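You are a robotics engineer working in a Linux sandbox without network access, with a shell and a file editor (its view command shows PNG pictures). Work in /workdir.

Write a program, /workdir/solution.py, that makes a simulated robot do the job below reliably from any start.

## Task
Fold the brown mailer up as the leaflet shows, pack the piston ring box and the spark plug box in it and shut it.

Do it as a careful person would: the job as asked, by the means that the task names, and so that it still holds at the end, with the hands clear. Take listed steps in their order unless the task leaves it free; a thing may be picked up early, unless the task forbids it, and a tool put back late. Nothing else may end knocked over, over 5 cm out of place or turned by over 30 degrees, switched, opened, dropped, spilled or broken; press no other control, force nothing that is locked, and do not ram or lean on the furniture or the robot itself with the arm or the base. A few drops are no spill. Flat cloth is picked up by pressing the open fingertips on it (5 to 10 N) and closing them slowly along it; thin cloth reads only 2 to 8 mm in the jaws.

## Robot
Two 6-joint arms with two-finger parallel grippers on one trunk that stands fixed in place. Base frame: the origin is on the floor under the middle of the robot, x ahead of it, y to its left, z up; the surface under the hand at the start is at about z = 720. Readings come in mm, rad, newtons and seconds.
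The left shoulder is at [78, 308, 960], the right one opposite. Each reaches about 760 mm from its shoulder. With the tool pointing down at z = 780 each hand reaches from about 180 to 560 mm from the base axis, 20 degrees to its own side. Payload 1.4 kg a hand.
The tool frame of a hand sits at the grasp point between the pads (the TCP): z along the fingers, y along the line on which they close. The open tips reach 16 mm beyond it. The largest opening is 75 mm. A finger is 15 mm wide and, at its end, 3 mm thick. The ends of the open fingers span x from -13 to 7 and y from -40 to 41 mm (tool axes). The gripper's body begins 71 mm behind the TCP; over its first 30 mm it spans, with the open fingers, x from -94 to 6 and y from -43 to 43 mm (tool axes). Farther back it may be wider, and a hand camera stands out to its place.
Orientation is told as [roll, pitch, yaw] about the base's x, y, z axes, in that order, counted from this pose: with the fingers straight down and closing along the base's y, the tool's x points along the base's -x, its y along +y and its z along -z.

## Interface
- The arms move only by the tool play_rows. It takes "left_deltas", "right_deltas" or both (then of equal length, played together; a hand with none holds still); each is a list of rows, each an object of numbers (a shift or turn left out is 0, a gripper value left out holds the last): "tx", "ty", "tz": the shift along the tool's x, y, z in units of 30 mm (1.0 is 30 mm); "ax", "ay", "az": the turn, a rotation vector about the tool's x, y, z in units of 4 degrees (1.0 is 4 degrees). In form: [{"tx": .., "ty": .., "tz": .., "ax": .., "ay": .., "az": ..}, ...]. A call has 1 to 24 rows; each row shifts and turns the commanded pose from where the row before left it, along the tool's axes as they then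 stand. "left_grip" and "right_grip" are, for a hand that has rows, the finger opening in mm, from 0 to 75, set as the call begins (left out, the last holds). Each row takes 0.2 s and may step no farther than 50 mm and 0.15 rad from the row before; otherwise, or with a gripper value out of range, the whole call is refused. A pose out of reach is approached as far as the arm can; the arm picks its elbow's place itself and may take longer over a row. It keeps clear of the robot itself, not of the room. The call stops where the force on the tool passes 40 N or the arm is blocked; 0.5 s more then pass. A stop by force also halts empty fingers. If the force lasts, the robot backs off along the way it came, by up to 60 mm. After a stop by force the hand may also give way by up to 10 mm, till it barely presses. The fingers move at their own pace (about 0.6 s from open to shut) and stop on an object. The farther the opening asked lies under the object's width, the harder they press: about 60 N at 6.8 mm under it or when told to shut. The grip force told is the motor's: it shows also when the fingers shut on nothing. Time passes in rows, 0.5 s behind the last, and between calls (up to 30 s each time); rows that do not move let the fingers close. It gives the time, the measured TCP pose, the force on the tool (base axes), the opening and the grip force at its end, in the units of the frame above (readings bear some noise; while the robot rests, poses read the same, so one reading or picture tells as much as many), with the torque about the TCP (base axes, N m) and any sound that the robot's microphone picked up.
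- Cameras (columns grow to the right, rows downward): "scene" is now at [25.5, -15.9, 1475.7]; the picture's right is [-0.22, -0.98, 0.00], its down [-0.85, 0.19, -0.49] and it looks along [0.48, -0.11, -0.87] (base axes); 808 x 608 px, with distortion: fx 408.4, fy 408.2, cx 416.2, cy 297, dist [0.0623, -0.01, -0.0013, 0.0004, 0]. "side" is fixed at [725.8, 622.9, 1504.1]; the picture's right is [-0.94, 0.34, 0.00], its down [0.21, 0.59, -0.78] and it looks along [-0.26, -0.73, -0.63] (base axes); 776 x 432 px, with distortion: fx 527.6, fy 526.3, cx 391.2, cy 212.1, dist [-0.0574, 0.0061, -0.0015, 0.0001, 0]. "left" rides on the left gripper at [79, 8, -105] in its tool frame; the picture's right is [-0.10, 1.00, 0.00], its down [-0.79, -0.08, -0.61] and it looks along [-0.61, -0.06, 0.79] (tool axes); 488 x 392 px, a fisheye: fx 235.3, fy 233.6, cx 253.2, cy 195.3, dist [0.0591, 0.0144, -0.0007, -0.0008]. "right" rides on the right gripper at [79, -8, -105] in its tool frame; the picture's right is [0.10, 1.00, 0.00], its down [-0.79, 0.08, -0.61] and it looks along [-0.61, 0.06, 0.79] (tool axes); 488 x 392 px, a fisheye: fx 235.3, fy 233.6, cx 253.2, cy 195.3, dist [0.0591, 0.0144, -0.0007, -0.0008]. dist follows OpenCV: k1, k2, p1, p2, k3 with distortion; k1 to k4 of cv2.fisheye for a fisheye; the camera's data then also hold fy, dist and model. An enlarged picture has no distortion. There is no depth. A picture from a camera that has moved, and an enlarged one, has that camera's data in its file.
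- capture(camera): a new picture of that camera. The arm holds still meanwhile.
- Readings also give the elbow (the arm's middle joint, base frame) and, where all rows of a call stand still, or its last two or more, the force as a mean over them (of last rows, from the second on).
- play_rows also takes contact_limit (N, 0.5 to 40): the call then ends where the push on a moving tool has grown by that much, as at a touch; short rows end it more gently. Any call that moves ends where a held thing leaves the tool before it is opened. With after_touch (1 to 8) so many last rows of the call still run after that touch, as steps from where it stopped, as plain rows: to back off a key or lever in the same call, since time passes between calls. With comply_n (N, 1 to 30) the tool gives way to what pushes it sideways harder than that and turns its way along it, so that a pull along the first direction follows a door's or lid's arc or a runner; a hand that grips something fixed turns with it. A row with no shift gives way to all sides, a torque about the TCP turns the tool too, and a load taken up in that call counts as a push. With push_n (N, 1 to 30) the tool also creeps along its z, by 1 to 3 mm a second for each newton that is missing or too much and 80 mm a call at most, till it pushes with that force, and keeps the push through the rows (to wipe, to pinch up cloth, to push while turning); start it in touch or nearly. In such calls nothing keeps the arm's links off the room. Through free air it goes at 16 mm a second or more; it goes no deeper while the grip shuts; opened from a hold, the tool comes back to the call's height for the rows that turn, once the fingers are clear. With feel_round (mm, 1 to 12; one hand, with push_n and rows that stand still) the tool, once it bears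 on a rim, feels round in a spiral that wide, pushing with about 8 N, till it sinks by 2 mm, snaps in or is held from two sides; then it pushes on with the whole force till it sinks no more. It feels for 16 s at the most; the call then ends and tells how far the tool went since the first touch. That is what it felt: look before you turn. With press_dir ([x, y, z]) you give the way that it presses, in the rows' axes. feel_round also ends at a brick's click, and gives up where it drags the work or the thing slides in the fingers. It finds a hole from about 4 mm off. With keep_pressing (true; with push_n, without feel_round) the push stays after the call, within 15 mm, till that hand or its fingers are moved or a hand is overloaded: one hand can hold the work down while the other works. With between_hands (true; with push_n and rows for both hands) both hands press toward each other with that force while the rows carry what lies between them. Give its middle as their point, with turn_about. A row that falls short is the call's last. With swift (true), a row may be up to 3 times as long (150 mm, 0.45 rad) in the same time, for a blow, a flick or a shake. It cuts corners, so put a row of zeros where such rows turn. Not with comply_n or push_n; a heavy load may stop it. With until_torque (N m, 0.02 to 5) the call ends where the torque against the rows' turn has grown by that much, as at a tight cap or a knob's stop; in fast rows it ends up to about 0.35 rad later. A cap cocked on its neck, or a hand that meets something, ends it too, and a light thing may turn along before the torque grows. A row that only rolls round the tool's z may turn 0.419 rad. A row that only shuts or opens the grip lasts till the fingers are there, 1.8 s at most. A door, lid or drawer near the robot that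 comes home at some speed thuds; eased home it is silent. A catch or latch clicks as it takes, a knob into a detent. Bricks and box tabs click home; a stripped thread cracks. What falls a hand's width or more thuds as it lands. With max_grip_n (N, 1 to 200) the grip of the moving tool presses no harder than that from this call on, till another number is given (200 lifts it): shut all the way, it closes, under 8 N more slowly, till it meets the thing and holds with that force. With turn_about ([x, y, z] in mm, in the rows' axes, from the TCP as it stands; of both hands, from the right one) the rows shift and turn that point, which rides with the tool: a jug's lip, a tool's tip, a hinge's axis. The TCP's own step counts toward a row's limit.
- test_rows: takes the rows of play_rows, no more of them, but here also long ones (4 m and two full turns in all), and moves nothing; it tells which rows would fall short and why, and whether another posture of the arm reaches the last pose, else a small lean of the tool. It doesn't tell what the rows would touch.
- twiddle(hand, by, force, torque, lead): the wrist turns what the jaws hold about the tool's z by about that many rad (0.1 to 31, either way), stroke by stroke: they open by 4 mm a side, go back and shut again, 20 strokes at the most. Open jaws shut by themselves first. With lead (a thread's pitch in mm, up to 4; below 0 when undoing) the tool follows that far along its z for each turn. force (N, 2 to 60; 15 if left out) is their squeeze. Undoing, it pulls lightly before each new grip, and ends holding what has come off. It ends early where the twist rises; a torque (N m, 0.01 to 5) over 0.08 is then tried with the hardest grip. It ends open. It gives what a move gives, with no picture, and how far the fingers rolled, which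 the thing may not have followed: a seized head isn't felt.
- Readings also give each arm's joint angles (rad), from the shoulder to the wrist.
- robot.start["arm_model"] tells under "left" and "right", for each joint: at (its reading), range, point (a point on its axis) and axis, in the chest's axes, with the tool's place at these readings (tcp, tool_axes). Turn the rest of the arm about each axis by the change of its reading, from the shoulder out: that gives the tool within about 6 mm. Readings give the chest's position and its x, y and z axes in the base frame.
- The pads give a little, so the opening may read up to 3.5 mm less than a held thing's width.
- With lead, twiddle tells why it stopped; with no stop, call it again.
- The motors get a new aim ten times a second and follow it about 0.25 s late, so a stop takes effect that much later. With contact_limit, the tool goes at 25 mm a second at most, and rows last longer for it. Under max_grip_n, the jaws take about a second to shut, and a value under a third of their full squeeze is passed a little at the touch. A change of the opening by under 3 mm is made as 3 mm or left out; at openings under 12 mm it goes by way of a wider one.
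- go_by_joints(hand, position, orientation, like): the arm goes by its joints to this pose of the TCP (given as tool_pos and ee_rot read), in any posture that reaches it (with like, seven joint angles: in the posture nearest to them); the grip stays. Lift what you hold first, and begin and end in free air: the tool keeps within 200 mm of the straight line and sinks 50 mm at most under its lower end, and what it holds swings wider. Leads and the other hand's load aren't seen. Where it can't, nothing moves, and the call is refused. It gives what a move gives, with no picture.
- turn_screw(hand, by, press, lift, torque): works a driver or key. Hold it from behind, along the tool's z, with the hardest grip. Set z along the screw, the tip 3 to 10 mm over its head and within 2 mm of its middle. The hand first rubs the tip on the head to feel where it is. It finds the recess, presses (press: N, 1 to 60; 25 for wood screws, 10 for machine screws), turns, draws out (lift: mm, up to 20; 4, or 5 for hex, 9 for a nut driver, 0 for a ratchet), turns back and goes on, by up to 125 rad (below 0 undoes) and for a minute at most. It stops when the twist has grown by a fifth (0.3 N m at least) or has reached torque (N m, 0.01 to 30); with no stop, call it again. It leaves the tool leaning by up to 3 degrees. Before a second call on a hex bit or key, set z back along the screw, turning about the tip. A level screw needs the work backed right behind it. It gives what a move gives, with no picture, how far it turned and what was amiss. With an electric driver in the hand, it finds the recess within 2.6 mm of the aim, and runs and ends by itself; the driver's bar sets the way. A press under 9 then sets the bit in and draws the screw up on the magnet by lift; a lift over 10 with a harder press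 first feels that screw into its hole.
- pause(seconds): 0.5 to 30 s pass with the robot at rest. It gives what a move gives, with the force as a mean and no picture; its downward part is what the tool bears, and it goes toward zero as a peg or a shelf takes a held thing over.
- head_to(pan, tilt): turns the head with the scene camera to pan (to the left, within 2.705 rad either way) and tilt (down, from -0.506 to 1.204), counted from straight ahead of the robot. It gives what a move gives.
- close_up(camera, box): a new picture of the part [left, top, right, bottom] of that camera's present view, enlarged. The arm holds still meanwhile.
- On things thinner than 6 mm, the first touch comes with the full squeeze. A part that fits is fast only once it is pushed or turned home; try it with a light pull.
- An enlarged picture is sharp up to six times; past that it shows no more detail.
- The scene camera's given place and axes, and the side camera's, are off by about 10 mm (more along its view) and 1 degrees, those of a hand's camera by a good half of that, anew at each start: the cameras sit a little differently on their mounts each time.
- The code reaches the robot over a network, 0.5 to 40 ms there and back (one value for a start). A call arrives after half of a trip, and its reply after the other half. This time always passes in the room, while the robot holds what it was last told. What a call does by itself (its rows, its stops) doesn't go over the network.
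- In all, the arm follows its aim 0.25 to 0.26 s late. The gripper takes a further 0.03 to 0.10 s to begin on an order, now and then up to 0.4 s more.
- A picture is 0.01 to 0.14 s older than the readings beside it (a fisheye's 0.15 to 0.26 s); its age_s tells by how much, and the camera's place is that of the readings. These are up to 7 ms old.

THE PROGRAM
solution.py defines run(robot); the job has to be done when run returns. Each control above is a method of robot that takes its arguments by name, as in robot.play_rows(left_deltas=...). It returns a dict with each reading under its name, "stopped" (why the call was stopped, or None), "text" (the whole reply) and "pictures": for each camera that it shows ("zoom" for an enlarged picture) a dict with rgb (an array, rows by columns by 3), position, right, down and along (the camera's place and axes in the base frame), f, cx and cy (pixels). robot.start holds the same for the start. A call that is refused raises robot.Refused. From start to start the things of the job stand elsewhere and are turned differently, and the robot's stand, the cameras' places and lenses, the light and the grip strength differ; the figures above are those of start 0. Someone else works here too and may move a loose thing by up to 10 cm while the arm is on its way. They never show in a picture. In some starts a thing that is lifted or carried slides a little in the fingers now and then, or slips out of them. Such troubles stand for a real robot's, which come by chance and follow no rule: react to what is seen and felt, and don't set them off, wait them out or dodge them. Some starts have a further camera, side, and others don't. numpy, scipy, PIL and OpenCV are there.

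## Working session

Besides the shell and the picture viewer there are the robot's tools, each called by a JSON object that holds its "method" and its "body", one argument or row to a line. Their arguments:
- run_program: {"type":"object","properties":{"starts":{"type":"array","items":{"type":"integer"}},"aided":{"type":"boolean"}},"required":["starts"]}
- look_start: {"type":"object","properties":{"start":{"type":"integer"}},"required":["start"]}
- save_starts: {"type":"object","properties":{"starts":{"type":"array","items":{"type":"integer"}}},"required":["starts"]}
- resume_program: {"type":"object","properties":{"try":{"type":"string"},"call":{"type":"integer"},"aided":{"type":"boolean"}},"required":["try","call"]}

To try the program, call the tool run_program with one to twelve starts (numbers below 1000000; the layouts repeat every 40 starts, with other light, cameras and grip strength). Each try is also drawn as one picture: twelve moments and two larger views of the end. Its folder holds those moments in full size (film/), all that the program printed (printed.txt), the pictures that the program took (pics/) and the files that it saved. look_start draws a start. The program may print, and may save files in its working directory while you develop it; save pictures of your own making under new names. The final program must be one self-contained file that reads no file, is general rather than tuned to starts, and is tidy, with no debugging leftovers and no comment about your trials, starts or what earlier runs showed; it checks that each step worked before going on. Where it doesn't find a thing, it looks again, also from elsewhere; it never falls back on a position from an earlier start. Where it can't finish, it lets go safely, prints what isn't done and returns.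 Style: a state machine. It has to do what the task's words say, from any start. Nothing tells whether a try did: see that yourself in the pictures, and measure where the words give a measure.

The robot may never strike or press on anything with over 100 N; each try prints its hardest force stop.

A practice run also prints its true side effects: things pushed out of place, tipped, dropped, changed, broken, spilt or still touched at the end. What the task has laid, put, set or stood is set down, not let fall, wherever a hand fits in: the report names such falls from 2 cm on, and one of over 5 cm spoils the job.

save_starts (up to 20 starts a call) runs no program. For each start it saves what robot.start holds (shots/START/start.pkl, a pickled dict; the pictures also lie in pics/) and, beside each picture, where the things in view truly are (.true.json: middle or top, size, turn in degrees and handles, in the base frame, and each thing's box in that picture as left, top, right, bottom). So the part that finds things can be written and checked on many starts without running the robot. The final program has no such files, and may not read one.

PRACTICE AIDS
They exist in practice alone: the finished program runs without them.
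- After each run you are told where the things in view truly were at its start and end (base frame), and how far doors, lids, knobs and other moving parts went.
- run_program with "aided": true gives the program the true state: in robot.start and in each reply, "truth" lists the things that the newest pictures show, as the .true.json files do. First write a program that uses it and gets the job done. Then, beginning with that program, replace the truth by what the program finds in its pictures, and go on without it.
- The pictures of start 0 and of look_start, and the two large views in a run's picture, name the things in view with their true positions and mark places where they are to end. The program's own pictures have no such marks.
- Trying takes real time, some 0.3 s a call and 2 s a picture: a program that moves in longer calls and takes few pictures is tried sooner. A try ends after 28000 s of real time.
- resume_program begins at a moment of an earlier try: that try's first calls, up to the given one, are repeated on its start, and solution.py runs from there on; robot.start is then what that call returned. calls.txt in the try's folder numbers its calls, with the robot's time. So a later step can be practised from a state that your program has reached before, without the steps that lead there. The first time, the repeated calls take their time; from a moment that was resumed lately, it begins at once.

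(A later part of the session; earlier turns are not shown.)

```bash
cd /workdir; cat src/p3_sight.py
```

```text
# ------------------------------------------------------------------ pictures

@dataclass
class Camera:
    """A pinhole (enlarged pictures) or a fisheye (the hands' own pictures)."""
    picture: dict
    position: np.ndarray
    axes: np.ndarray

    @classmethod
    def of(cls, picture):
        return cls(picture, vec(*picture["position"]), np.transpose([picture[key] for key in ("right", "down", "along")]))

    def carried(self, shift, turned):
        return Camera(self.picture, turned @ self.position + shift, turned @ self.axes)

    def seen_from(self, origin, axes):
        return self.carried(-axes.T @ origin, axes.T)

    def adjusted(self, change):
        return Camera(self.picture, self.position + change[:3], about(change[3:], 1) @ self.axes)

    def project(self, points):
        lens, local = self.picture, (points - self.position) @ self.axes
        if lens.get("model") == "fisheye":
            radius = np.linalg.norm(local[..., :2], axis=-1) + 1e-9
            angle = np.arctan2(radius, local[..., 2])
            scale = angle * np.polyval([*lens["dist"][::-1], 1], angle ** 2) / radius
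        else:
            scale = 1 / np.maximum(local[..., 2], 1)
        return local[..., :2] * scale[..., None] * (lens["f"], lens.get("fy", lens["f"])) + (lens["cx"], lens["cy"])

    def sees(self, points):
        pixels, size = self.project(points), vec(*self.picture["rgb"].shape[1::-1])
        return (abs(pixels - size / 2) < size / 2 - 5).all(-1) & (unit(points - self.position) @ self.axes[:, 2] > 0.42)

    def across(self, points, tangents, outward):
        """For points of edges: their pixels, the edges' normals there, and how a shift moves them along those."""
        pixels = self.project(points)
        slopes = np.stack([self.project(points + 0.1 * axis) - pixels for axis in (X, Y, Z)], -1) * 10
        normals = unit(np.einsum("nij,nj->ni", slopes, tangents)[:, ::-1] * (1, -1))
        gains = np.einsum("ni,nij->nj", normals, slopes)
        signs = np.sign((gains * outward).sum(1))[:, None]
        return pixels, normals * signs, gains * signs


def sample(image, pixels):
    if not pixels.size:
        return np.zeros(pixels.shape[:-1] + image.shape[2:], np.float32)
    return cv2.remap(image, pixels.astype(np.float32), None, cv2.INTER_LINEAR, borderMode=cv2.BORDER_REPLICATE)


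def profiles(image, pixels, normals, offsets):
    return sample(image, pixels[:, None] + normals[:, None] * offsets[:, None])


def smooth(picture):
    return cv2.GaussianBlur(picture["rgb"].astype(np.float32), (0, 0), 0.7)


def colour_cast(picture):
    """What grey looks like to a camera; most of the room is grey."""
    pixels = smooth(picture)[::4, ::4].reshape(-1, 3)
    pixels = pixels[pixels.min(1) > np.percentile(pixels.min(1), 55)]
    return np.median(pixels / pixels.mean(1, keepdims=True), axis=0).astype(np.float32)


def best_offsets(strengths, slopes, offsets, spreads):
    """Along each normal the likeliest edge: where its slope is steepest, and its strength."""
    rows, last = np.arange(len(strengths)), len(offsets) - 2
    best = np.clip((strengths * np.exp(-0.5 * (offsets / spreads[:, None]) ** 2)).argmax(1), 1, last)
    found = strengths[rows, best]
    for _ in range(4):
        best = np.clip(best + np.argmax([slopes[rows, best + step] for step in (-1, 0, 1)], axis=0) - 1, 1, last)
    before, peak, after = (slopes[rows, best + step] for step in (-1, 0, 1))
    misses = offsets[best] + 0.25 * np.clip((before - after) / np.minimum(before - 2 * peak + after, -1e-6), -2, 2)
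    return misses, np.maximum(found, strengths[rows, best])


def robust_step(jacobian, misses, weights, scales, prior, away):
    """The change that best explains the misses, given a prior `away` from here; and its information matrix."""
    change = np.zeros(len(away))
    for grace in (3, 1.7, 1, 1):
        trust = weights / scales ** 2 / (1 + ((misses - jacobian @ change) / (grace * scales)) ** 2) ** 2
        information = jacobian.T @ (jacobian * trust[:, None]) + prior
        change = np.linalg.solve(information, jacobian.T @ (trust * misses) + prior @ away)
    return change, information


def finger_outline():
    """Points and tangents of the open fingers' outline as their own camera sees it, and its outward side."""
    outline = np.array([(6, 22.6, -48), (6, 15.1, -30), (6, 7.55, -12), (6, 4.66, 4), (6, 2.57, 15.5), (6, 0, 15.5),
                        (-5.5, 0, 15.5), (-19, 0, 0), (-28.8, 0, -15), (-38.8, 0, -30), (-45.8, 0, -40)]) + 38.2 * Y
    points = np.vstack([start + (end - start) * (np.arange(count)[:, None] + 0.5) / count
                        for start, end, count in zip(outline, outline[1:], (6, 6, 6, 5, 2, 3, 6, 6, 6, 3))])
    tangents = np.repeat(unit(np.diff(outline, axis=0)), (6, 6, 6, 5, 2, 3, 6, 6, 6, 3), axis=0)
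    return np.vstack([points, points * (1, -1, 1)]), np.vstack([tangents, tangents * (-1, 1, -1)])


def fit_mount(camera):
    """Corrects a hand camera's place in its tool's frame by the dark outline of the open fingers."""
    points, tangents = finger_outline()
    grey, change = smooth(camera.picture).mean(2), np.zeros(6)
    for spread in (16, 12, 7, 4, 3, 3):
        now = camera.adjusted(change)
        pixels, normals, gains = now.across(points, tangents, np.cross(points - now.position, tangents))
        offsets = np.arange(-spread, spread + 0.1, 0.5)
        rises = profiles(grey, pixels, normals, offsets + 1) - profiles(grey, pixels, normals, offsets - 1)
        misses, rises = best_offsets(rises, rises, offsets, np.full(len(points), spread))
        jacobian = -np.c_[gains, np.radians(np.cross(points - now.position, gains))]
        prior = np.diag(np.repeat([4.0, 0.45], 3) ** -2)
        change += robust_step(jacobian, misses, (rises > 10) / 3, max(0.7, spread / 4), prior, -change)[0]
    return camera.adjusted(change), np.mean((abs(misses) < 0.7) & (rises > 10))


# ------------------------------------------------------------------ seeing the mailer

def blank_edges():
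    """Points along the cuts and folds: their panel, their place and outward normal, and the panel beyond a fold."""
    found = []
    loops = [(index, panel.outline, 1) for index, panel in enumerate(PANELS.values())] + [(0, slot, -1) for slot in SLOTS]
    for index, outline, facing in loops:
        ends = np.roll(outline, -1, 0)
        winding = facing * np.sign((outline * ends[:, ::-1] * (1, -1)).sum())
        for start, end in zip(outline, ends):
            count = max(1, int(np.linalg.norm(end - start) / 4.5))
            normal = winding * unit(end - start)[::-1] * (1, -1)
            for point in start + (end - start) * (np.arange(count)[:, None] + 0.5) / count:
                beyond = panel_at(point + normal)
                if beyond < 0 and not ("inner" in NAMES[index] and abs(point[1]) < 12):
                    found += [(index, *point, face * CARD / 2, *normal, 0, -1) for face in (1, -1)]
                elif beyond >= 0 and PANELS[NAMES[beyond]].parent == NAMES[index]:
                    found.append((index, *point, 0, *normal, 0, beyond))
    found = np.array(found)
    return found[:, 0].astype(int), found[:, 1:4], found[:, 4:7], found[:, 7].astype(int)


EDGE_PANELS, EDGE_POINTS, EDGE_NORMALS, EDGE_BEYOND = blank_edges()


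def lineage(name):
    return [name, *lineage(PANELS[name].parent)] if name else []


CARRIES = np.array([[hinge in lineage(name) for hinge in NAMES[1:]] for name in NAMES])

# The unknowns: the head camera's error, the mailer's place and hinges, and the arms' lasting and passing errors.
HEAD, PLACE, HINGES = slice(0, 6), slice(6, 9), slice(9, 25)
ZEROS = {"left": slice(25, 31), "right": slice(31, 37)}
SLACK = {"left": slice(37, 43), "right": slice(43, 49)}
SLACK_SPREAD = vec(0.25, 0.3, 0.35, 0.45, 0.45, 0.55)


def hinge_index(name):
    return HINGES.start + NAMES.index(name) - 1


def mailer_of(state):
    x, y, yaw = state[PLACE]
    return Mailer(vec(x, y, BENCH), yaw, dict(zip(NAMES[1:], state[HINGES])))


def arm_error(state, name):
    return np.radians(state[ZEROS[name]] + state[SLACK[name]])


class Shape:
    """The mailer's panels in the base frame."""

    def __init__(self, mailer):
        frames = panel_frames(mailer.angles).values()
        self.axes = mailer.axes @ np.array([axes for axes, _ in frames])
        self.origins = mailer.to_base(np.array([shift for _, shift in frames]))

    def hits(self, eye, points):
        """For each panel and point, how far beyond the point the ray from the eye meets the panel."""
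        start = np.einsum("ki,kij->kj", eye - self.origins, self.axes)[:, None]
        rays = unit(points - eye) @ self.axes
        lengths = -start[..., 2] / (rays[..., 2] + 1e-9)
        met = panel_at(start[..., :2] + lengths[..., None] * rays[..., :2]) == np.arange(len(NAMES))[:, None]
        return np.where(met & (lengths > 0), lengths - np.linalg.norm(points - eye, axis=1), np.inf)


def screened(eye, points, balls):
    """Which points are hidden by a ball."""
    rays, centres = unit(points - eye), balls[:, :3] - eye
    along = np.clip(rays @ centres.T, 0, np.linalg.norm(points - eye, axis=1)[:, None])
    return ((centres ** 2).sum(1) - 2 * along * (rays @ centres.T) + along ** 2 < balls[:, 3] ** 2).any(1)


@dataclass
class Edges:
    """Points where a picture should show an edge of the card."""
    panels: np.ndarray
    points: np.ndarray
    pixels: np.ndarray
    normals: np.ndarray
    gains: np.ndarray
    free: np.ndarray        # no card lies behind the edge
    dark: np.ndarray        # beyond the edge comes a gap or the dark flutes of a cut
    weights: np.ndarray


class View:
    """One picture, from the head (without `arm`) or from a hand, and what the robot hides in it."""

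    def __init__(self, camera, cast, balls, arm=None):
        self.given, self.balls, self.arm = camera, balls, arm
        self.joints = arm and arm.joints() - arm.offset
        self.colours = smooth(camera.picture) / cast
        self.tones = np.dstack([np.maximum(self.colours[..., 0] - self.colours[..., 2], 0), self.colours[..., 0]])

    def camera(self, state):
        if not self.arm:
            return self.given.adjusted(state[HEAD])
        return self.given.carried(*links(self.arm.name, self.joints + arm_error(state, self.arm.name))[:2])

    def edges(self, state, among=slice(None)):
        camera, shape = self.camera(state), Shape(mailer_of(state))
        panels, flat, beyond = EDGE_PANELS[among], EDGE_POINTS[among], EDGE_BEYOND[among]
        axes = shape.axes[panels]
        points = np.einsum("nij,nj->ni", axes, flat) + shape.origins[panels]
        normals, onward = (np.einsum("nij,nj->ni", shape.axes[owners], EDGE_NORMALS[among]) for owners in (panels, beyond))
        faces, tangents = axes[..., 2] * np.sign(flat[:, 2:]), np.cross(normals, axes[..., 2])
        to_eye = unit(camera.position - points)
        sideways = unit(np.cross(tangents, to_eye))

        def dot(first, second):
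            return (first * second).sum(1)

        fold, face_seen, cut_seen = beyond >= 0, dot(faces, to_eye) > 0, dot(normals, to_eye) > 0
        outward = sideways * np.sign(dot(sideways, np.where((face_seen | fold)[:, None], normals, -faces)))[:, None]
        points = points + outward * fold[:, None] * CARD / 2
        band = abs(dot(faces, outward)) * CARD * cut_seen
        keep = np.flatnonzero(np.where(fold, dot(onward, outward) < -0.05, face_seen | cut_seen) & camera.sees(points)
                              & (abs(dot(tangents, to_eye)) < 0.97))
        own = np.arange(len(NAMES))[:, None]
        own = (own == panels[keep]) | (own == beyond[keep])
        inner = shape.hits(camera.position, (points - 2.5 * outward)[keep])
        outer = shape.hits(camera.position, (points + 2.0 * outward)[keep])
        near, far = (np.isinf(shape.hits(camera.position, (points + (by + band)[:, None] * outward)[keep]).min(0)) for by in (1, 6))
        pixels, normals, gains = camera.across(points[keep], tangents[keep], outward[keep])
        scale = np.linalg.norm(gains, axis=1)
        free, dark = near & far, near | ((band[keep] * scale > 1.2) & (abs(EDGE_NORMALS[among][keep, 1]) > 0.6))
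        good = (np.isfinite(inner.min(0)) & (np.where(own, np.inf, np.minimum(inner, outer)).min(0) > -2)
                & (dark | (face_seen | fold)[keep]) & ~screened(camera.position, points[keep], self.balls))
        weights = np.clip(scale * np.sqrt(1 - dot(tangents, to_eye)[keep] ** 2), 0, 1) * (0.3 + 0.4 * dark + 0.3 * free)
        pixels = pixels + 0.6 * normals * free[:, None]
        return Edges(*(values[good] for values in (panels[keep], points[keep], pixels, normals, gains, free, dark, weights)))

    def strengths(self, edges, reach):
        """How much the picture looks like each edge at offsets along its normal; about 1 where it does."""
        offsets = np.arange(-np.ceil(reach) - 3, np.ceil(reach) + 3.1, 0.5)
        along = edges.normals[:, ::-1] * (1.5, -1.5)
        both = sum(profiles(self.tones, edges.pixels + by * along, edges.normals, offsets) for by in (-1, 0, 1)) / 3
        free = edges.free[:, None]
        tone = np.where(free, both[..., 0], both[..., 1])
        level, drops = np.maximum(tone[:, :-12], tone[:, 2:-10]) + 8, tone[:, 4:-8] - tone[:, 8:-4]
        drops = np.where(edges.dark[:, None], np.maximum(drops, 0), abs(drops))
        bare = np.clip(1.8 - 3 * tone[:, 12:] / level, 0, 1)
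        on_card = np.clip(8 * both[:, :-12, 0] / (both[:, :-12, 1] + 10) - 0.7, 0, 1)
        return drops / level * np.where(free, 2.2 * bare, 3.5) * on_card, drops, offsets[6:-6]

    def agreement(self, edges, reach=1):
        return np.minimum(self.strengths(edges, reach)[0].max(1), 1)

    def score(self, state, among=slice(None), reach=1):
        edges = self.edges(state, among)
        return edges.weights @ (self.agreement(edges, reach) - 0.4)

    def jacobian(self, state, edges):
        """How far each unknown moves each edge along its normal in the picture."""
        def turning(axes, pivots):
            return np.radians(np.einsum("nki,ki->nk", np.cross(edges.points[:, None] - pivots, edges.gains[:, None]), axes))

        mailer, jacobian = mailer_of(state), np.zeros((len(edges.points), len(state)))
        shape, hinges = Shape(mailer), list(PANELS.values())[1:]
        axes, pivots = (np.einsum("kij,kj->ki", shape.axes[1:], [getattr(hinge, key) for hinge in hinges]) for key in ("axis", "pivot"))
        jacobian[:, HINGES] = turning(axes, pivots + shape.origins[1:]) * CARRIES[edges.panels]
        jacobian[:, PLACE] = np.c_[edges.gains[:, :2], turning(Z[None], mailer.centre[None])]
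        if self.arm:
            name = self.arm.name
            pivots, axes = links(name, self.joints + arm_error(state, name))[2:]
            jacobian[:, ZEROS[name]] = jacobian[:, SLACK[name]] = -turning(axes, pivots)
        else:
            jacobian[:, HEAD] = -np.c_[edges.gains, turning(np.eye(3), np.tile(self.camera(state).position, (3, 1)))]
        return jacobian


class Belief:
    """A Kalman filter over the unknowns, corrected by the mailer's edges in pictures."""

    def __init__(self):
        self.state = np.zeros(49)
        zeros = vec(1.2, 1.2, 1.5, 2.5, 2.5, 2.5)
        spreads = np.r_[np.full(3, 7), np.full(3, 0.7), np.full(3, 10), np.full(16, 0.5), zeros, zeros, SLACK_SPREAD, SLACK_SPREAD]
        self.covariance = np.diag(spreads ** 2)

    def spread(self, index):
        return np.sqrt(self.covariance.diagonal()[index])

    def expect(self, index, value, spread):
        """Forgets what was known of some unknowns."""
        self.state[index] = value
        self.covariance[index] = self.covariance[:, index] = 0
        self.loosen(index, spread)

    def loosen(self, index, spread):
        index = np.arange(len(self.state))[index]
        self.covariance[index, index] += np.square(spread)

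    def refine(self, view, state, doubts):
        """Draws the model's edges to the picture's, searching as far as the shares `doubts` of the prior allow."""
        prior = np.linalg.inv(self.covariance)
        for doubt in doubts:
            edges = view.edges(state)
            jacobian = view.jacobian(state, edges)
            spreads = np.clip(doubt * np.sqrt(((jacobian @ self.covariance) * jacobian).sum(1)), 1.5, 20)
            misses, strengths = best_offsets(*view.strengths(edges, 2 * spreads.max(initial=1)), spreads)
            weights = edges.weights * np.clip(2 * strengths - 0.5, 0, 1) * (abs(misses) < 2.5 * spreads) / 6
            change, information = robust_step(jacobian, misses, weights, spreads / 2, prior, self.state - state)
            state = state + change
        return state, information

    def scan(self, view, state):
        """Tries each doubtful hinge through its range, from the floor outward."""
        state = state.copy()
        for column, name in enumerate(NAMES[1:]):
            index, among = hinge_index(name), CARRIES[EDGE_PANELS, column] | (EDGE_BEYOND == column + 1)
            spread = self.spread(index)
            if spread < 3:
                continue
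            lever = np.hypot(*np.ptp(EDGE_POINTS[among, :2] * abs(np.cross(PANELS[name].axis, Z))[:2], axis=0))
            angles = self.state[index] + steps(-3 * spread, 3 * spread, 150 / lever)
            merits = []
            for state[index] in angles:
                merits.append(view.score(state, among, 2) / 2 - 0.5 * ((state[index] - self.state[index]) / spread) ** 2)
            state[index] = angles[np.argmax(merits)]
        return state

    def fit(self, view, state=None):
        """The best explanation of a picture, its information matrix, and the share of the edges that agree."""
        def merit(found):
            away = found[0] - self.state
            return view.score(found[0]) / 2 - 0.5 * away @ np.linalg.solve(self.covariance, away)

        best = self.refine(view, self.state if state is None else state, (1.5, 1, 0.6, 0.3, 0.1, 0, 0))
        for _ in range(2):
            scanned = self.scan(view, best[0])
            if abs(scanned - best[0]).max() < 3:
                break
            best = max(best, self.refine(view, scanned, (0.2, 0.1, 0, 0)), key=merit)
        edges = view.edges(best[0])
        return *best, edges.weights @ (view.agreement(edges) > 0.5) / (edges.weights.sum() + 10)

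    def accept(self, state, information):
        self.state, self.covariance = state, np.linalg.inv(information)

    def search(self, view):
        """Looks for the mailer, folded as believed, all over the bench; the best places first."""
        camera, cell = view.camera(self.state), 4
        grid = bench_grid(cell)
        red, green, blue = np.moveaxis(sample(view.colours, camera.project(grid)), -1, 0)
        brown = (red - blue) / (red + green + blue + 25)
        known = camera.sees(grid) & ~screened(camera.position, grid.reshape(-1, 3), view.balls).reshape(brown.shape)
        card = (np.clip((brown - 0.075) * 30, -1, 1) * known).astype(np.float32)
        patch = np.stack(np.meshgrid(*[np.arange(-300, 301, cell)] * 2, 0), -1)[:, :, 0]
        believed, found = mailer_of(self.state), []
        for yaw in range(-180, 180, 5):
            shape = Shape(replace(believed, yaw=yaw))
            inner = np.isfinite(shape.hits(camera.position, (patch + believed.centre).reshape(-1, 3)).min(0))
            inner = inner.reshape(patch.shape[:2]).astype(np.float32)
            matches = cv2.filter2D(card, -1, 2 * inner - cv2.dilate(inner, np.ones((11, 11))), borderType=cv2.BORDER_CONSTANT)
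            found.append((matches.max(), *grid.reshape(-1, 3)[matches.argmax(), :2], yaw))
        return [vec(*place[1:]) for place in sorted(found, reverse=True)[:3]]


# ------------------------------------------------------------------ seeing the boxes and the bench

def cuboid_edges():
    """For the twelve edges of a unit cube: five points on each, and the normals of the two faces that meet there."""
    normals = np.array([(first * np.eye(3)[axis - 1], second * np.eye(3)[axis - 2], np.eye(3)[axis])
                        for axis, first, second in product(range(3), (1, -1), (1, -1))])
    points = (normals[:, None, 0] + normals[:, None, 1]) / 2 + normals[:, None, 2] * np.linspace(-0.4, 0.4, 5)[:, None]
    return points, normals[:, :2]


CUBE_POINTS, CUBE_FACES = cuboid_edges()


def tint(colours, parcel):
    """How surely colours are a box's own, from 0 to 1."""
    red, green, blue = np.moveaxis(colours / (colours.sum(-1, keepdims=True) + 25), -1, 0)
    return np.clip((green - red - 0.03) * 20 if parcel.green else (np.minimum(red, green) - blue - 0.13) * 15, 0, 1)


def parcel_scores(view, camera, parcel, places, width):
    """How well a box's outline fits the picture at each place (x, y, yaw), looking `width` pixels to both sides."""
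    centres, axes = np.c_[places[:, :2], np.full(len(places), parcel.centre[2])], Rotation.from_euler("z", places[:, 2:], True).as_matrix()
    points = np.einsum("hij,epj->hepi", axes, CUBE_POINTS * parcel.size) + centres[:, None, None]
    faces = (np.einsum("hij,efj,hei->hef", axes, CUBE_FACES, camera.position - points[:, :, 2]) > 0).sum(2)[..., None]
    pixels = camera.project(points)
    normals = unit(pixels[:, :, 3:4] - pixels[:, :, 1:2])[..., ::-1] * (1, -1)
    normals = normals * np.sign(((pixels - camera.project(centres)[:, None, None]) * normals).sum(-1, keepdims=True))
    inner, outer = (sample(view.colours, (pixels + by * normals).reshape(len(places), -1, 2)).reshape(*pixels.shape[:3], 3)
                    for by in (-width, width))
    contrast = np.tanh(np.linalg.norm(inner - outer, axis=-1) / (0.4 * np.maximum(inner, outer).sum(-1) + 20) * 2)
    seen = ~screened(camera.position, points[:, :, 2].reshape(-1, 3), view.balls).reshape(faces.shape) & camera.sees(points)
    lengths = np.linalg.norm(pixels[:, :, 4] - pixels[:, :, 0], axis=-1)[..., None] * (faces > 0)
    fits = np.where(faces == 1, contrast + tint(inner, parcel) - 1.5 * tint(outer, parcel), 0.6 * contrast)
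    return (fits * seen * lengths).sum((1, 2)) / (5 * lengths.sum((1, 2)))


def fit_parcel(view, camera, parcel, reach):
    """The box at the best place within `reach` of where it is believed to be, and how well it fits there."""
    place = vec(*parcel.centre[:2], parcel.yaw)
    scale = camera.picture["f"] / np.linalg.norm(parcel.centre - camera.position)
    for span, step, swing, notch in ((reach, 4, 90, 10), (4, 1.5, 10, 3.5), (1.5, 0.5, 3, 1)):
        shifts = steps(-span, span, step)
        places = place + np.array(list(product(shifts, shifts, steps(-swing, swing, notch))))
        scores = parcel_scores(view, camera, parcel, places, max(1.3, 0.8 * step * scale))
        place = places[scores.argmax()]
    return replace(parcel, centre=vec(*place[:2], parcel.centre[2]), yaw=place[2]), scores.max()


def bench_grid(cell, height=0.0):
    return np.stack(np.meshgrid(np.arange(-150, 1050, cell), np.arange(-800, 600, cell), BENCH + height), -1)[:, :, 0]


def search_parcel(view, camera, parcel):
    """The best fit of a box among the patches of its colour on the bench."""
    grid = bench_grid(2, parcel.size[2] / 2)
    own = (tint(sample(view.colours, camera.project(grid)), parcel) > 0.5) & camera.sees(grid) & (grid[..., 0] < 900)
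    count, _, sizes, middles = cv2.connectedComponentsWithStats(cv2.dilate(own.astype(np.uint8), np.ones((5, 5))))
    patches = sorted(range(1, count), key=lambda patch: -sizes[patch, cv2.CC_STAT_AREA])[:4]
    fits = [fit_parcel(view, camera, replace(parcel, centre=grid[int(middles[patch, 1]), int(middles[patch, 0])]), 28)
            for patch in patches if sizes[patch, cv2.CC_STAT_AREA] > 60]
    return max(fits, key=lambda fit: fit[1], default=(parcel, 0))


def find_bench_edge(view, camera, on_bench):
    """The bench's front edge as (inward normal, offset): the innermost long line before the things on the bench."""
    light, lines = np.log(view.colours.sum(2) + 20), []
    for angle in np.arange(-65, 20, 0.5):
        normal, along = heading(angle), heading(angle + 90)
        nearest = (on_bench @ normal).min()
        offsets = np.arange(nearest - 300, nearest - 10, 2.0)
        points = offsets[:, None, None] * normal + (on_bench[0] @ along + np.arange(-700, 700, 12))[:, None] * along + BENCH * Z
        seen = camera.sees(points) & (points[..., 0] > 225)
        profile = sample(light, camera.project(points))
        rises = np.clip((profile[4:] - profile[:-4]) / 0.15, -1, 1) * seen[2:-2]
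        scores = rises.sum(1) / (seen[2:-2].sum(1) + 15)
        lines.append((scores.max(), normal, offsets[2:-2][np.flatnonzero(scores > 0.7 * scores.max())[-1]] - 2))
    return max(lines, key=lambda line: line[0])
```

```bash
cd /workdir; ls runs | tail -12; sed -n 1,200p runs/063_start5/log.txt | awk -F'[][]' '$2>=240' | cut -c1-170 | head -70
```

```text
052_start5
053_start5
054_start5
055_start5
056_start5
057_start5
058_start5
059_start5
060_start5
061_start5
062_start5
063_start5
[241] r n13 goal [ 80.4 135.1 176.4] ff [0. 0. 0.] miss [0.8 1.1 0. ] rot [-0.2  0.3 -0. ] F [-0.4 -0.9  1.2] g 0.0 | lead [-0.4  0.8  0.6 -0.6 -0.4  0.8] lack [-0.2  0.3
[242] sight r 0.87 corr [ 2.2  0.5 -0.3]
[243] r n3 goal [ 52.  147.5 160.2] ff [0. 0. 0.] miss [0.7 3.3 0.4] rot [ 0.1 -0.   0.1] F [ 0.1 -2.   0.3] g 0.0 | lead [ 0.4  0.8 -0.6 -0.6  0.4  0.8] lack [-0.2  0.5 
[244] r n1 goal [ 52.  147.5 160.2] ff [0. 0. 0.] miss [-1.2 -1.4  1.3] rot [-0.7  0.4 -0.3] F [-0.5 -1.3  1.5] g 0.0 | lead [-0.3  1.3 -1.8  0.7 -0.3 -0.7] lack [ 0.1 -0
[245] r n9 goal [ 52.   66.3 173.1] ff [0. 0. 0.] miss [-0.8  0.4  1.5] rot [-0.3  0.2  0.4] F [ 0.8  0.2 -0.9] g 0.0 | lead [ 0.4 -0.8  0.6 -0.6 -0.4 -0.8] lack [-0.   0
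[247] r n6 goal [ 81.5  69.5 188.5] ff [0. 0. 0.] miss [-0.7  0.5  1.1] rot [-0.1  0.3  0.2] F [-0.3  2.7  0.2] g 0.0 | lead [-0.4 -0.8  0.6  0.6 -0.4 -0.8] lack [-0.   0
[249] l n8 goal [-190.4    0.7   17.8] ff [0. 0. 0.] miss [0.2 2.2 1.5] rot [0.4 0.  0.2] F [-0.5 -0.3 -1. ] g 65.7 | lead [ 0.4 -0.8 -0.6  0.6  0.2  0.8] lack [ 0.  -0.2
[250] r n15 goal [215. -20. 150.] ff [0. 0. 0.] miss [-1.3  2.1  0.5] rot [0.2 0.1 0.2] F [ 1.4 -0.7  0.4] g 0.0 | lead [ 0.4  0.8 -0.6  0.6  0.4 -0.8] lack [ 0.1  0.3 -0
[251] l n13 goal [-48.  -55.8  86. ] ff [0. 0. 0.] miss [ 0.8 -1.   0.6] rot [0.1 0.  0.4] F [0.6 1.4 1.2] g 35.7 | lead [ 0.4  0.8  0.6 -0.6  0.4  0.8] lack [ 0.3 -0.3  
[252] sight l 0.71 corr [-2.4 -1.4 -2.5]
[253] l n5 goal [-48.  -51.8  31. ] ff [0. 0. 0.] miss [0.6 5.1 4.1] rot [1.3 0.4 0.4] F [0.1 0.3 0.6] g 35.7 | lead [-0.4  0.8  0.6 -0.6 -0.4 -0.8] lack [ 0.2 -0.6 -0.2 
[254] l n1 goal [-48.  -51.8  31. ] ff [0. 0. 0.] miss [-0.  -1.8  0.2] rot [-0.4 -0.2 -0.6] F [ 0.1  0.2 -1.4] g 35.7 | lead [ 0.3 -0.7 -0.5 -0.8  0.9  0.7] lack [-0.1 -
[255] l n1 goal [-48.  -51.8  31. ] ff [0. 0. 0.] miss [-3.2 -0.8 -2.9] rot [0.1 0.2 0. ] F [-0.7  0.3 -1.9] g 35.7 | lead [ 0.6 -1.1 -1.   0.5 -0.3  1.3] lack [-0.2  0.1
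[256] l n1 goal [-48.  -51.8  31. ] ff [0. 0. 0.] miss [-1.1 -0.5 -0.2] rot [-0.4  0.4  0. ] F [-0.8  1.3 -0.1] g 35.7 | lead [ 0.6 -1.1  0.5 -0.5 -0.3  1.3] lack [-0.1  
[257] l n6 goal [-48.  -51.8  31. ] ff [0. 0. 0.] miss [-4.1 -3.  -2.8] rot [-1.   0.8  0.2] F [-0.2  0.8  0. ] g 2.7 | lead [ 0.6 -1.1  0.5 -0.5 -0.3  1.3] lack [-0.2  0
[258] l n4 goal [-43.9 -48.8  33.8] ff [  0.   0. -12.] miss [ 0.1 -2.8 -2.3] rot [-0.6 -0.1  0.1] F [-0.1  0.1 13.2] g 2.7 | lead [ 0.4 -0.8  0.6 -0.6 -0.4  0.8] lack [ 
[260] r n11 goal [248.6 -24.   58. ] ff [0. 0. 0.] miss [-0.7  0.8  0.3] rot [-0.2  0.3 -0. ] F [-0.3 -0.2  1.2] g 0.0 | lead [-0.4  0.8  0.6 -0.6 -0.4 -0.8] lack [ 0.1  
[261] sight r 0.87 corr [-3.9 -6.8 -1.1]
[262] r n3 goal [243.6 -24.   33. ] ff [0. 0. 0.] miss [  4.1   7.3 -11.9] rot [ 0.9 -2.4 -0.2] F [ 0.1 -7.1  7.8] g 0.0 | lead [ 0.4  0.8 -0.6 -0.6 -0.4  0.8] lack [ 0.1
[263] l n8 goal [-55.5 -53.7  40.3] ff [0. 0. 0.] miss [-0.4  0.7  0.3] rot [ 0.1 -0.2  0. ] F [1.6 0.9 0.2] g 2.7 | lead [-0.4 -0.8  0.6 -0.6 -0.4 -0.8] lack [-0.2  0.  
[264] r n4 goal [203.6 -24.   33. ] ff [0. 0. 0.] miss [-0.2  3.   0.3] rot [ 0.1 -0.1 -0.2] F [ 0.6  2.3 -0.8] g 0.0 | lead [ 0.4 -0.8  0.6 -0.6  0.4  0.8] lack [ 0.1  0
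[265] l n3 goal [-48.3 -53.7  33.8] ff [0. 0. 0.] miss [ 2.4 -1.3 -1.2] rot [-0.1  0.2 -0.1] F [-3.4 -1.1  2.7] g 2.7 | lead [ 0.4  0.8 -0.6  0.6  0.4  0.8] lack [ 0.5  0
[266] l n4 goal [-48.3 -53.7  33.8] ff [  0.   0. -12.] miss [ 1.9 -4.1 -3.5] rot [-0.4 -0.   0. ] F [-2.7 -1.3 16.6] g 2.7 | lead [ 0.4  0.8 -0.6  0.6  0.4  0.8] lack [ 
[268] r n24 goal [ 81.4 -24.  123.4] ff [-1.2  0.  -0. ] miss [-17.9   2.3  -0.3] rot [ 1.5 -6.2 -3. ] F [ 1.9 -1.3 -0.2] g 0.0 | lead [ 0.4  0.8 -0.6  0.6  0.4  0.8] lac
[269] r n3 goal [ 81.4 -24.  123.4] ff [-1.2  0.  -0. ] miss [1.8 2.5 0.5] rot [-0.3 -0.4 -0.2] F [ 0.9 -0.7  0.3] g 0.0 | lead [ 0.4  0.8 -0.6  0.6  0.4  0.8] lack [-0.4
[271] r n15 goal [ 40.3 -18.   63.5] ff [ 0.  -0.  -2.8] miss [0.7 1.2 1.5] rot [-0.2 -0.2 -0. ] F [1.6 0.5 1.8] g 51.9 | lead [ 0.4  0.8 -0.6  0.6  0.4  0.8] lack [-0.2 
[272] r n1 goal [ 40.3 -18.   63.5] ff [ 0.  -0.  -2.8] miss [-2.2 -0.5  1.2] rot [-0.2  0.4 -0.2] F [ 0.2 -1.4  1.8] g 51.9 | lead [-0.3  0.8 -1.2  1.3  0.4 -0.7] lack [
[273] r n6 goal [ 63. -18.  34.] ff [ 0.  0. -3.] miss [-1.   0.8  1.1] rot [-0.2  0.   0.3] F [-0.3 -0.8  3.3] g 51.9 | lead [ 0.4  0.8  0.6 -0.6  0.4  0.8] lack [-0.1  
[274] r n2 goal [ 63. -18.  34.] ff [ 0.  0. -3.] miss [-0.5  1.5  2. ] rot [-0.3  0.3  0.2] F [0.9 0.2 2.1] g 42.1 | lead [ 0.4  0.8  0.6 -0.6  0.4  0.8] lack [-0.3 -0.1
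[275] r n1 goal [ 70.  -17.6  32. ] ff [0. 0. 0.] miss [4.9 2.4 0.2] rot [-0.7 -0.7 -0.1] F [ 0.1 -0.8 -1. ] g 42.1 | lead [-0.4 -0.8  0.6 -0.6 -0.4 -0.8] lack [-0.7  0.3
[276] r n2 goal [ 70.  -17.6  32. ] ff [0. 0. 0.] miss [0.9 2.7 0.6] rot [-0.4 -0.   0.2] F [-0.4  1.  -1.4] g 29.7 | lead [-0.4 -0.8  0.6 -0.6 -0.4 -0.8] lack [-0.5  0.3
[277] r n5 goal [ 76.  -13.4  12. ] ff [0. 0. 0.] miss [ 7.3 -0.5 -5.2] rot [-0.7 -1.4 -0.4] F [-1.5  0.   1.9] g 29.5 | lead [-0.4  0.8  0.6 -0.6 -0.4 -0.8] lack [-0.4  
[278] r n1 goal [ 76.  -13.4  12. ] ff [0. 0. 0.] miss [ 5.1 -1.3 -0.1] rot [-0.2 -0.7 -0.1] F [-1.3 -1.6  0.9] g 29.4 | lead [-0.8  1.7 -0.5  0.8  0.3 -1.1] lack [-0.2 -
[279] r n1 goal [ 76.  -13.4  12. ] ff [0. 0. 0.] miss [ 3.2 -0.4 -1.9] rot [-0.1 -0.8 -0.1] F [-2.  -0.2 -0.5] g 29.5 | lead [-1.1 -0.7 -0.5  1.6  0.9 -1.4] lack [-0.   
[280] r n1 goal [ 76.  -13.4  12. ] ff [0. 0. 0.] miss [ 0.6  0.6 -0.6] rot [ 0.2 -0.3 -0.1] F [-2.7 -0.4 -1.6] g 29.5 | lead [-1.1 -0.8 -0.5  1.9  1.5 -1.6] lack [ 0.   
[282] r n6 goal [ 76.  -13.4  12. ] ff [0. 0. 0.] miss [-3.9  0.6 -1. ] rot [0.4 0.7 0.1] F [-2.  -0.5  0. ] g 8.7 | lead [-1.1 -0.8 -0.5  1.9  1.5 -1.6] lack [ 0.3  0.2 
[283] r n2 goal [ 81.  -13.6  13. ] ff [0. 0. 0.] miss [ 2.1 -0.6 -2. ] rot [-0.5 -0.2  0. ] F [-1.5  0.6 -0.4] g 8.7 | lead [-0.4 -0.8  0.6 -0.6 -0.3 -0.8] lack [-0.3  0
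[284] r n6 goal [ 81.  -13.6  13. ] ff [0. 0. 0.] miss [ 2.  -0.6 -1.9] rot [-0.5 -0.2  0. ] F [-1.8  0.9 -0.7] g 8.7 | lead [-0.4 -0.8  0.6 -0.6 -0.3 -0.8] lack [-0.2  0
[285] r n7 goal [ 81. -13.  10.] ff [  0.   0. -11.] miss [ 3.7 -1.9 -7. ] rot [-0.7 -0.9 -0.2] F [ 1.3 -1.  15.6] g 8.7 | lead [-0.4  0.8  0.1 -0.6 -0.4 -0.8] lack [-0.1
[287] r n4 goal [ 81.  -13.4  12. ] ff [0. 0. 0.] miss [ 2.4 -1.8 -2.6] rot [-0.8 -0.6 -0.2] F [-1.8  0.8  0.9] g 8.7 | lead [-0.1 -0.8  0.4  0.6 -0.3 -0.5] lack [-0.1  0
[288] r n6 goal [ 81.  -13.4  12. ] ff [0. 0. 0.] miss [ 2.2 -1.9 -2.7] rot [-0.8 -0.6 -0.2] F [-2.2  1.5  0.2] g 8.5 | lead [-0.1 -0.8  0.4  0.6 -0.3 -0.5] lack [-0.1  0
[289] r n1 goal [ 81.  -13.6  13. ] ff [0. 0. 0.] miss [ 2.6 -2.1 -1.8] rot [-0.8 -0.7 -0.4] F [-1.6  2.2  0.3] g 8.5 | lead [ 0.1 -0.8  0.6  0.6 -0.3 -0.4] lack [-0.1  0
[290] r n6 goal [ 81.  -13.6  13. ] ff [0. 0. 0.] miss [ 2.6 -2.1 -1.8] rot [-0.8 -0.7 -0.4] F [-1.3  0.9 -0.6] g 8.5 | lead [ 0.1 -0.8  0.6  0.6 -0.3 -0.4] lack [-0.1  0
[291] r n8 goal [ 81. -13.  10.] ff [  0.   0. -14.] miss [ 4.2 -1.5 -7.3] rot [-0.9 -0.8 -0.3] F [ 1.  -1.8 19.5] g 8.5 | lead [-0.4  0.8  0.1 -0.6 -0.4 -0.8] lack [-0.3
[293] r n5 goal [ 81.  -13.4  12. ] ff [0. 0. 0.] miss [ 1.3 -2.5 -2.7] rot [-0.9 -0.6 -0.2] F [-0.8  1.4 -0.2] g 8.5 | lead [-0.1 -0.8  0.4  0.6 -0.3 -0.5] lack [ 0.1  0
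[294] r n6 goal [ 81.  -13.4  12. ] ff [0. 0. 0.] miss [ 1.5 -2.3 -2.6] rot [-0.9 -0.7 -0.3] F [-1.1  1.1 -0.4] g 8.5 | lead [-0.1 -0.8  0.4  0.6 -0.3 -0.5] lack [ 0.   0
[295] r n1 goal [ 81.  -13.6  13. ] ff [0. 0. 0.] miss [ 2.6 -2.6 -1.7] rot [-0.9 -0.7 -0.5] F [-1.6  1.8  0.5] g 8.5 | lead [ 0.1 -0.8  0.6  0.6 -0.3 -0.4] lack [-0.1  0
[296] r n6 goal [ 81.  -13.6  13. ] ff [0. 0. 0.] miss [ 2.5 -2.5 -1.8] rot [-0.9 -0.7 -0.5] F [-2.2  1.5 -0.1] g 8.5 | lead [ 0.1 -0.8  0.6  0.6 -0.3 -0.4] lack [-0.1  0
[297] r n10 goal [ 81. -13.  10.] ff [  0.   0. -17.] miss [ 4.3 -1.7 -7.6] rot [-1.  -0.8 -0.3] F [ 1.5 -2.9 21.3] g 8.5 | lead [-0.4  0.8  0.1 -0.6 -0.4 -0.8] lack [-0.
[299] r n5 goal [ 81.  -13.4  12. ] ff [0. 0. 0.] miss [ 2.5 -1.5 -2.8] rot [-0.8 -0.5 -0.5] F [-0.3 -0.5 -0.7] g 8.5 | lead [-0.1 -0.8  0.4  0.6 -0.3 -0.5] lack [-0.2  0
[300] r n2 goal [ 81.  -13.4  12. ] ff [0. 0. 0.] miss [ 2.1 -0.3 -2.3] rot [-0.5 -0.4 -0.1] F [-0.5  0.9 -1.2] g 27.6 | lead [-0.1 -0.8  0.4  0.6 -0.3 -0.5] lack [-0.2  
[301] r n6 goal [ 82. -18.  80.] ff [0. 0. 0.] miss [-0.1  2.7 -0.1] rot [-0.   0.2  0.2] F [ 0.  -0.3 -0.8] g 27.6 | lead [ 0.4 -0.8 -0.6  0.6  0.4  0.8] lack [-0.4  0.3
[302] l n4 goal [-44.9 -56.3  33.8] ff [0. 0. 0.] miss [ 1.6 -2.  -0.9] rot [ 0.2  0.  -0.2] F [-2.7 -1.6  3. ] g 2.7 | lead [ 0.4  0.8 -0.6  0.6  0.4  0.8] lack [ 0.4 -0
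[303] l n2 goal [-44.9 -56.3  33.8] ff [0. 0. 0.] miss [ 1.5 -1.9 -1. ] rot [ 0.2  0.  -0.4] F [-1.1 -0.4  0.7] g 27.6 | lead [ 0.4  0.8 -0.6  0.6  0.4  0.8] lack [ 0.4 -
[304] l n4 goal [-44.9 -56.3  81.8] ff [0. 0. 0.] miss [1.4 0.2 1.7] rot [ 0.2 -0.2 -0.1] F [-0.5 -0.  -0.5] g 27.6 | lead [ 0.4 -0.8 -0.6  0.6  0.4  0.8] lack [ 0.1 -0.3
[306] l n16 goal [-215.  -20.  150.] ff [0. 0. 0.] miss [0.4 0.9 1.7] rot [ 0.7 -0.1  0.4] F [-0.1  0.1  0.2] g 27.6 | lead [-0.4  0.8 -0.6  0.6  0.4  0.8] lack [ 0.  -0.
[307] r n17 goal [ 48.  -55.8  86. ] ff [0. 0. 0.] miss [ 0.7  1.5 -0.4] rot [-0.2 -0.1  0. ] F [-0.4  0.9  0.3] g 35.6 | lead [ 0.4  0.8  0.6 -0.6 -0.4 -0.8] lack [-0.3 
[310] r n5 goal [ 48.  -51.8  31. ] ff [0. 0. 0.] miss [ 3.3  0.4 -2.1] rot [-0.7 -0.7 -0.1] F [-0.5 -0.1  0.3] g 35.6 | lead [-0.4  0.8  0.6 -0.6 -0.4 -0.8] lack [-0.4  
[311] r n1 goal [ 48.  -51.8  31. ] ff [0. 0. 0.] miss [-1.7  2.2  2.5] rot [ 0.4  0.4 -0. ] F [ 0.4 -1.3  0.6] g 35.6 | lead [-0.8  1.4 -0.5  1.1 -0.4 -1.2] lack [-0.  -
[312] r n1 goal [ 48.  -51.8  31. ] ff [0. 0. 0.] miss [-0.1 -0.3 -0.7] rot [0.2 0.2 0.1] F [-1.2  0.7 -1.8] g 35.6 | lead [-0.8 -0.7 -1.2  1.4 -0.4 -1.2] lack [ 0.  -0.1
[313] r n6 goal [ 48.  -51.8  31. ] ff [0. 0. 0.] miss [-0.3 -0.4 -2.1] rot [0.1 0.2 0.1] F [0.1 0.4 0.2] g 2.5 | lead [-0.8 -0.7 -1.2  1.4 -0.4 -1.2] lack [ 0.   0.2  0.
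[314] r n4 goal [ 48.3 -51.4  33.1] ff [  0.   0. -12.] miss [ 0.7 -0.9  0.3] rot [-0.3 -0.2 -0.2] F [-3.4  0.3  9.7] g 2.5 | lead [-0.4 -0.8 -0.6  0.6  0.4 -0.6] lack [ 
[316] l n11 goal [-248.6  -24.    58. ] ff [0. 0. 0.] miss [0.5 0.4 1.7] rot [ 0.2 -0.1  0. ] F [ 1.1 -0.5  1.8] g 0.0 | lead [-0.4  0.8  0.6 -0.6 -0.4 -0.8] lack [ 0.  -
[317] sight l 0.73 corr [-0.1  2.4  2.4]
[318] l n3 goal [-243.6  -24.    33. ] ff [0. 0. 0.] miss [ 0.1 -0.4  0.9] rot [-0.   0.1  0.1] F [ 1.  -0.1  0.8] g 0.0 | lead [ 0.4  0.8  0.6 -0.6 -0.4  0.8] lack [-0. 
[319] r n8 goal [ 51.7 -54.4  40.4] ff [0. 0. 0.] miss [-0.2  0.   0.4] rot [-0.2  0.3 -0. ] F [-1.7  0.6  0.1] g 2.5 | lead [-0.4 -0.8  0.6 -0.6 -0.4 -0.8] lack [-0.2 -0
[320] l n4 goal [-203.6  -24.    33. ] ff [0. 0. 0.] miss [-0.   1.2  2.4] rot [ 0.  -0.1  0.3] F [-1.3  0.6 -1.3] g 0.0 | lead [ 0.4 -0.8  0.6 -0.6 -0.4  0.8] lack [-0.1
[321] r n3 goal [ 44.6 -54.4  33.1] ff [0. 0. 0.] miss [ 0.2  0.  -0.7] rot [-0.2 -0.2 -0.1] F [ 2.9 -1.4  1.2] g 2.5 | lead [ 0.4  0.8 -0.6  0.6  0.4  0.8] lack [ 0.   0
[322] r n4 goal [ 44.6 -54.4  33.1] ff [  0.   0. -12.] miss [ 1.8 -1.8 -2.1] rot [-0.6 -0.5 -0.2] F [ 0.4  0.6 13. ] g 2.5 | lead [ 0.4  0.8 -0.6  0.6  0.4  0.8] lack [-
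[324] l n24 goal [-81.4 -24.  123.4] ff [ 1.2 -0.  -0. ] miss [18.   1.9 -0.3] rot [1.8 6.4 2.9] F [-1.9 -0.4 -1.3] g 0.0 | lead [ 0.4  0.8 -0.6  0.6  0.4  0.8] lack [ 5.
```

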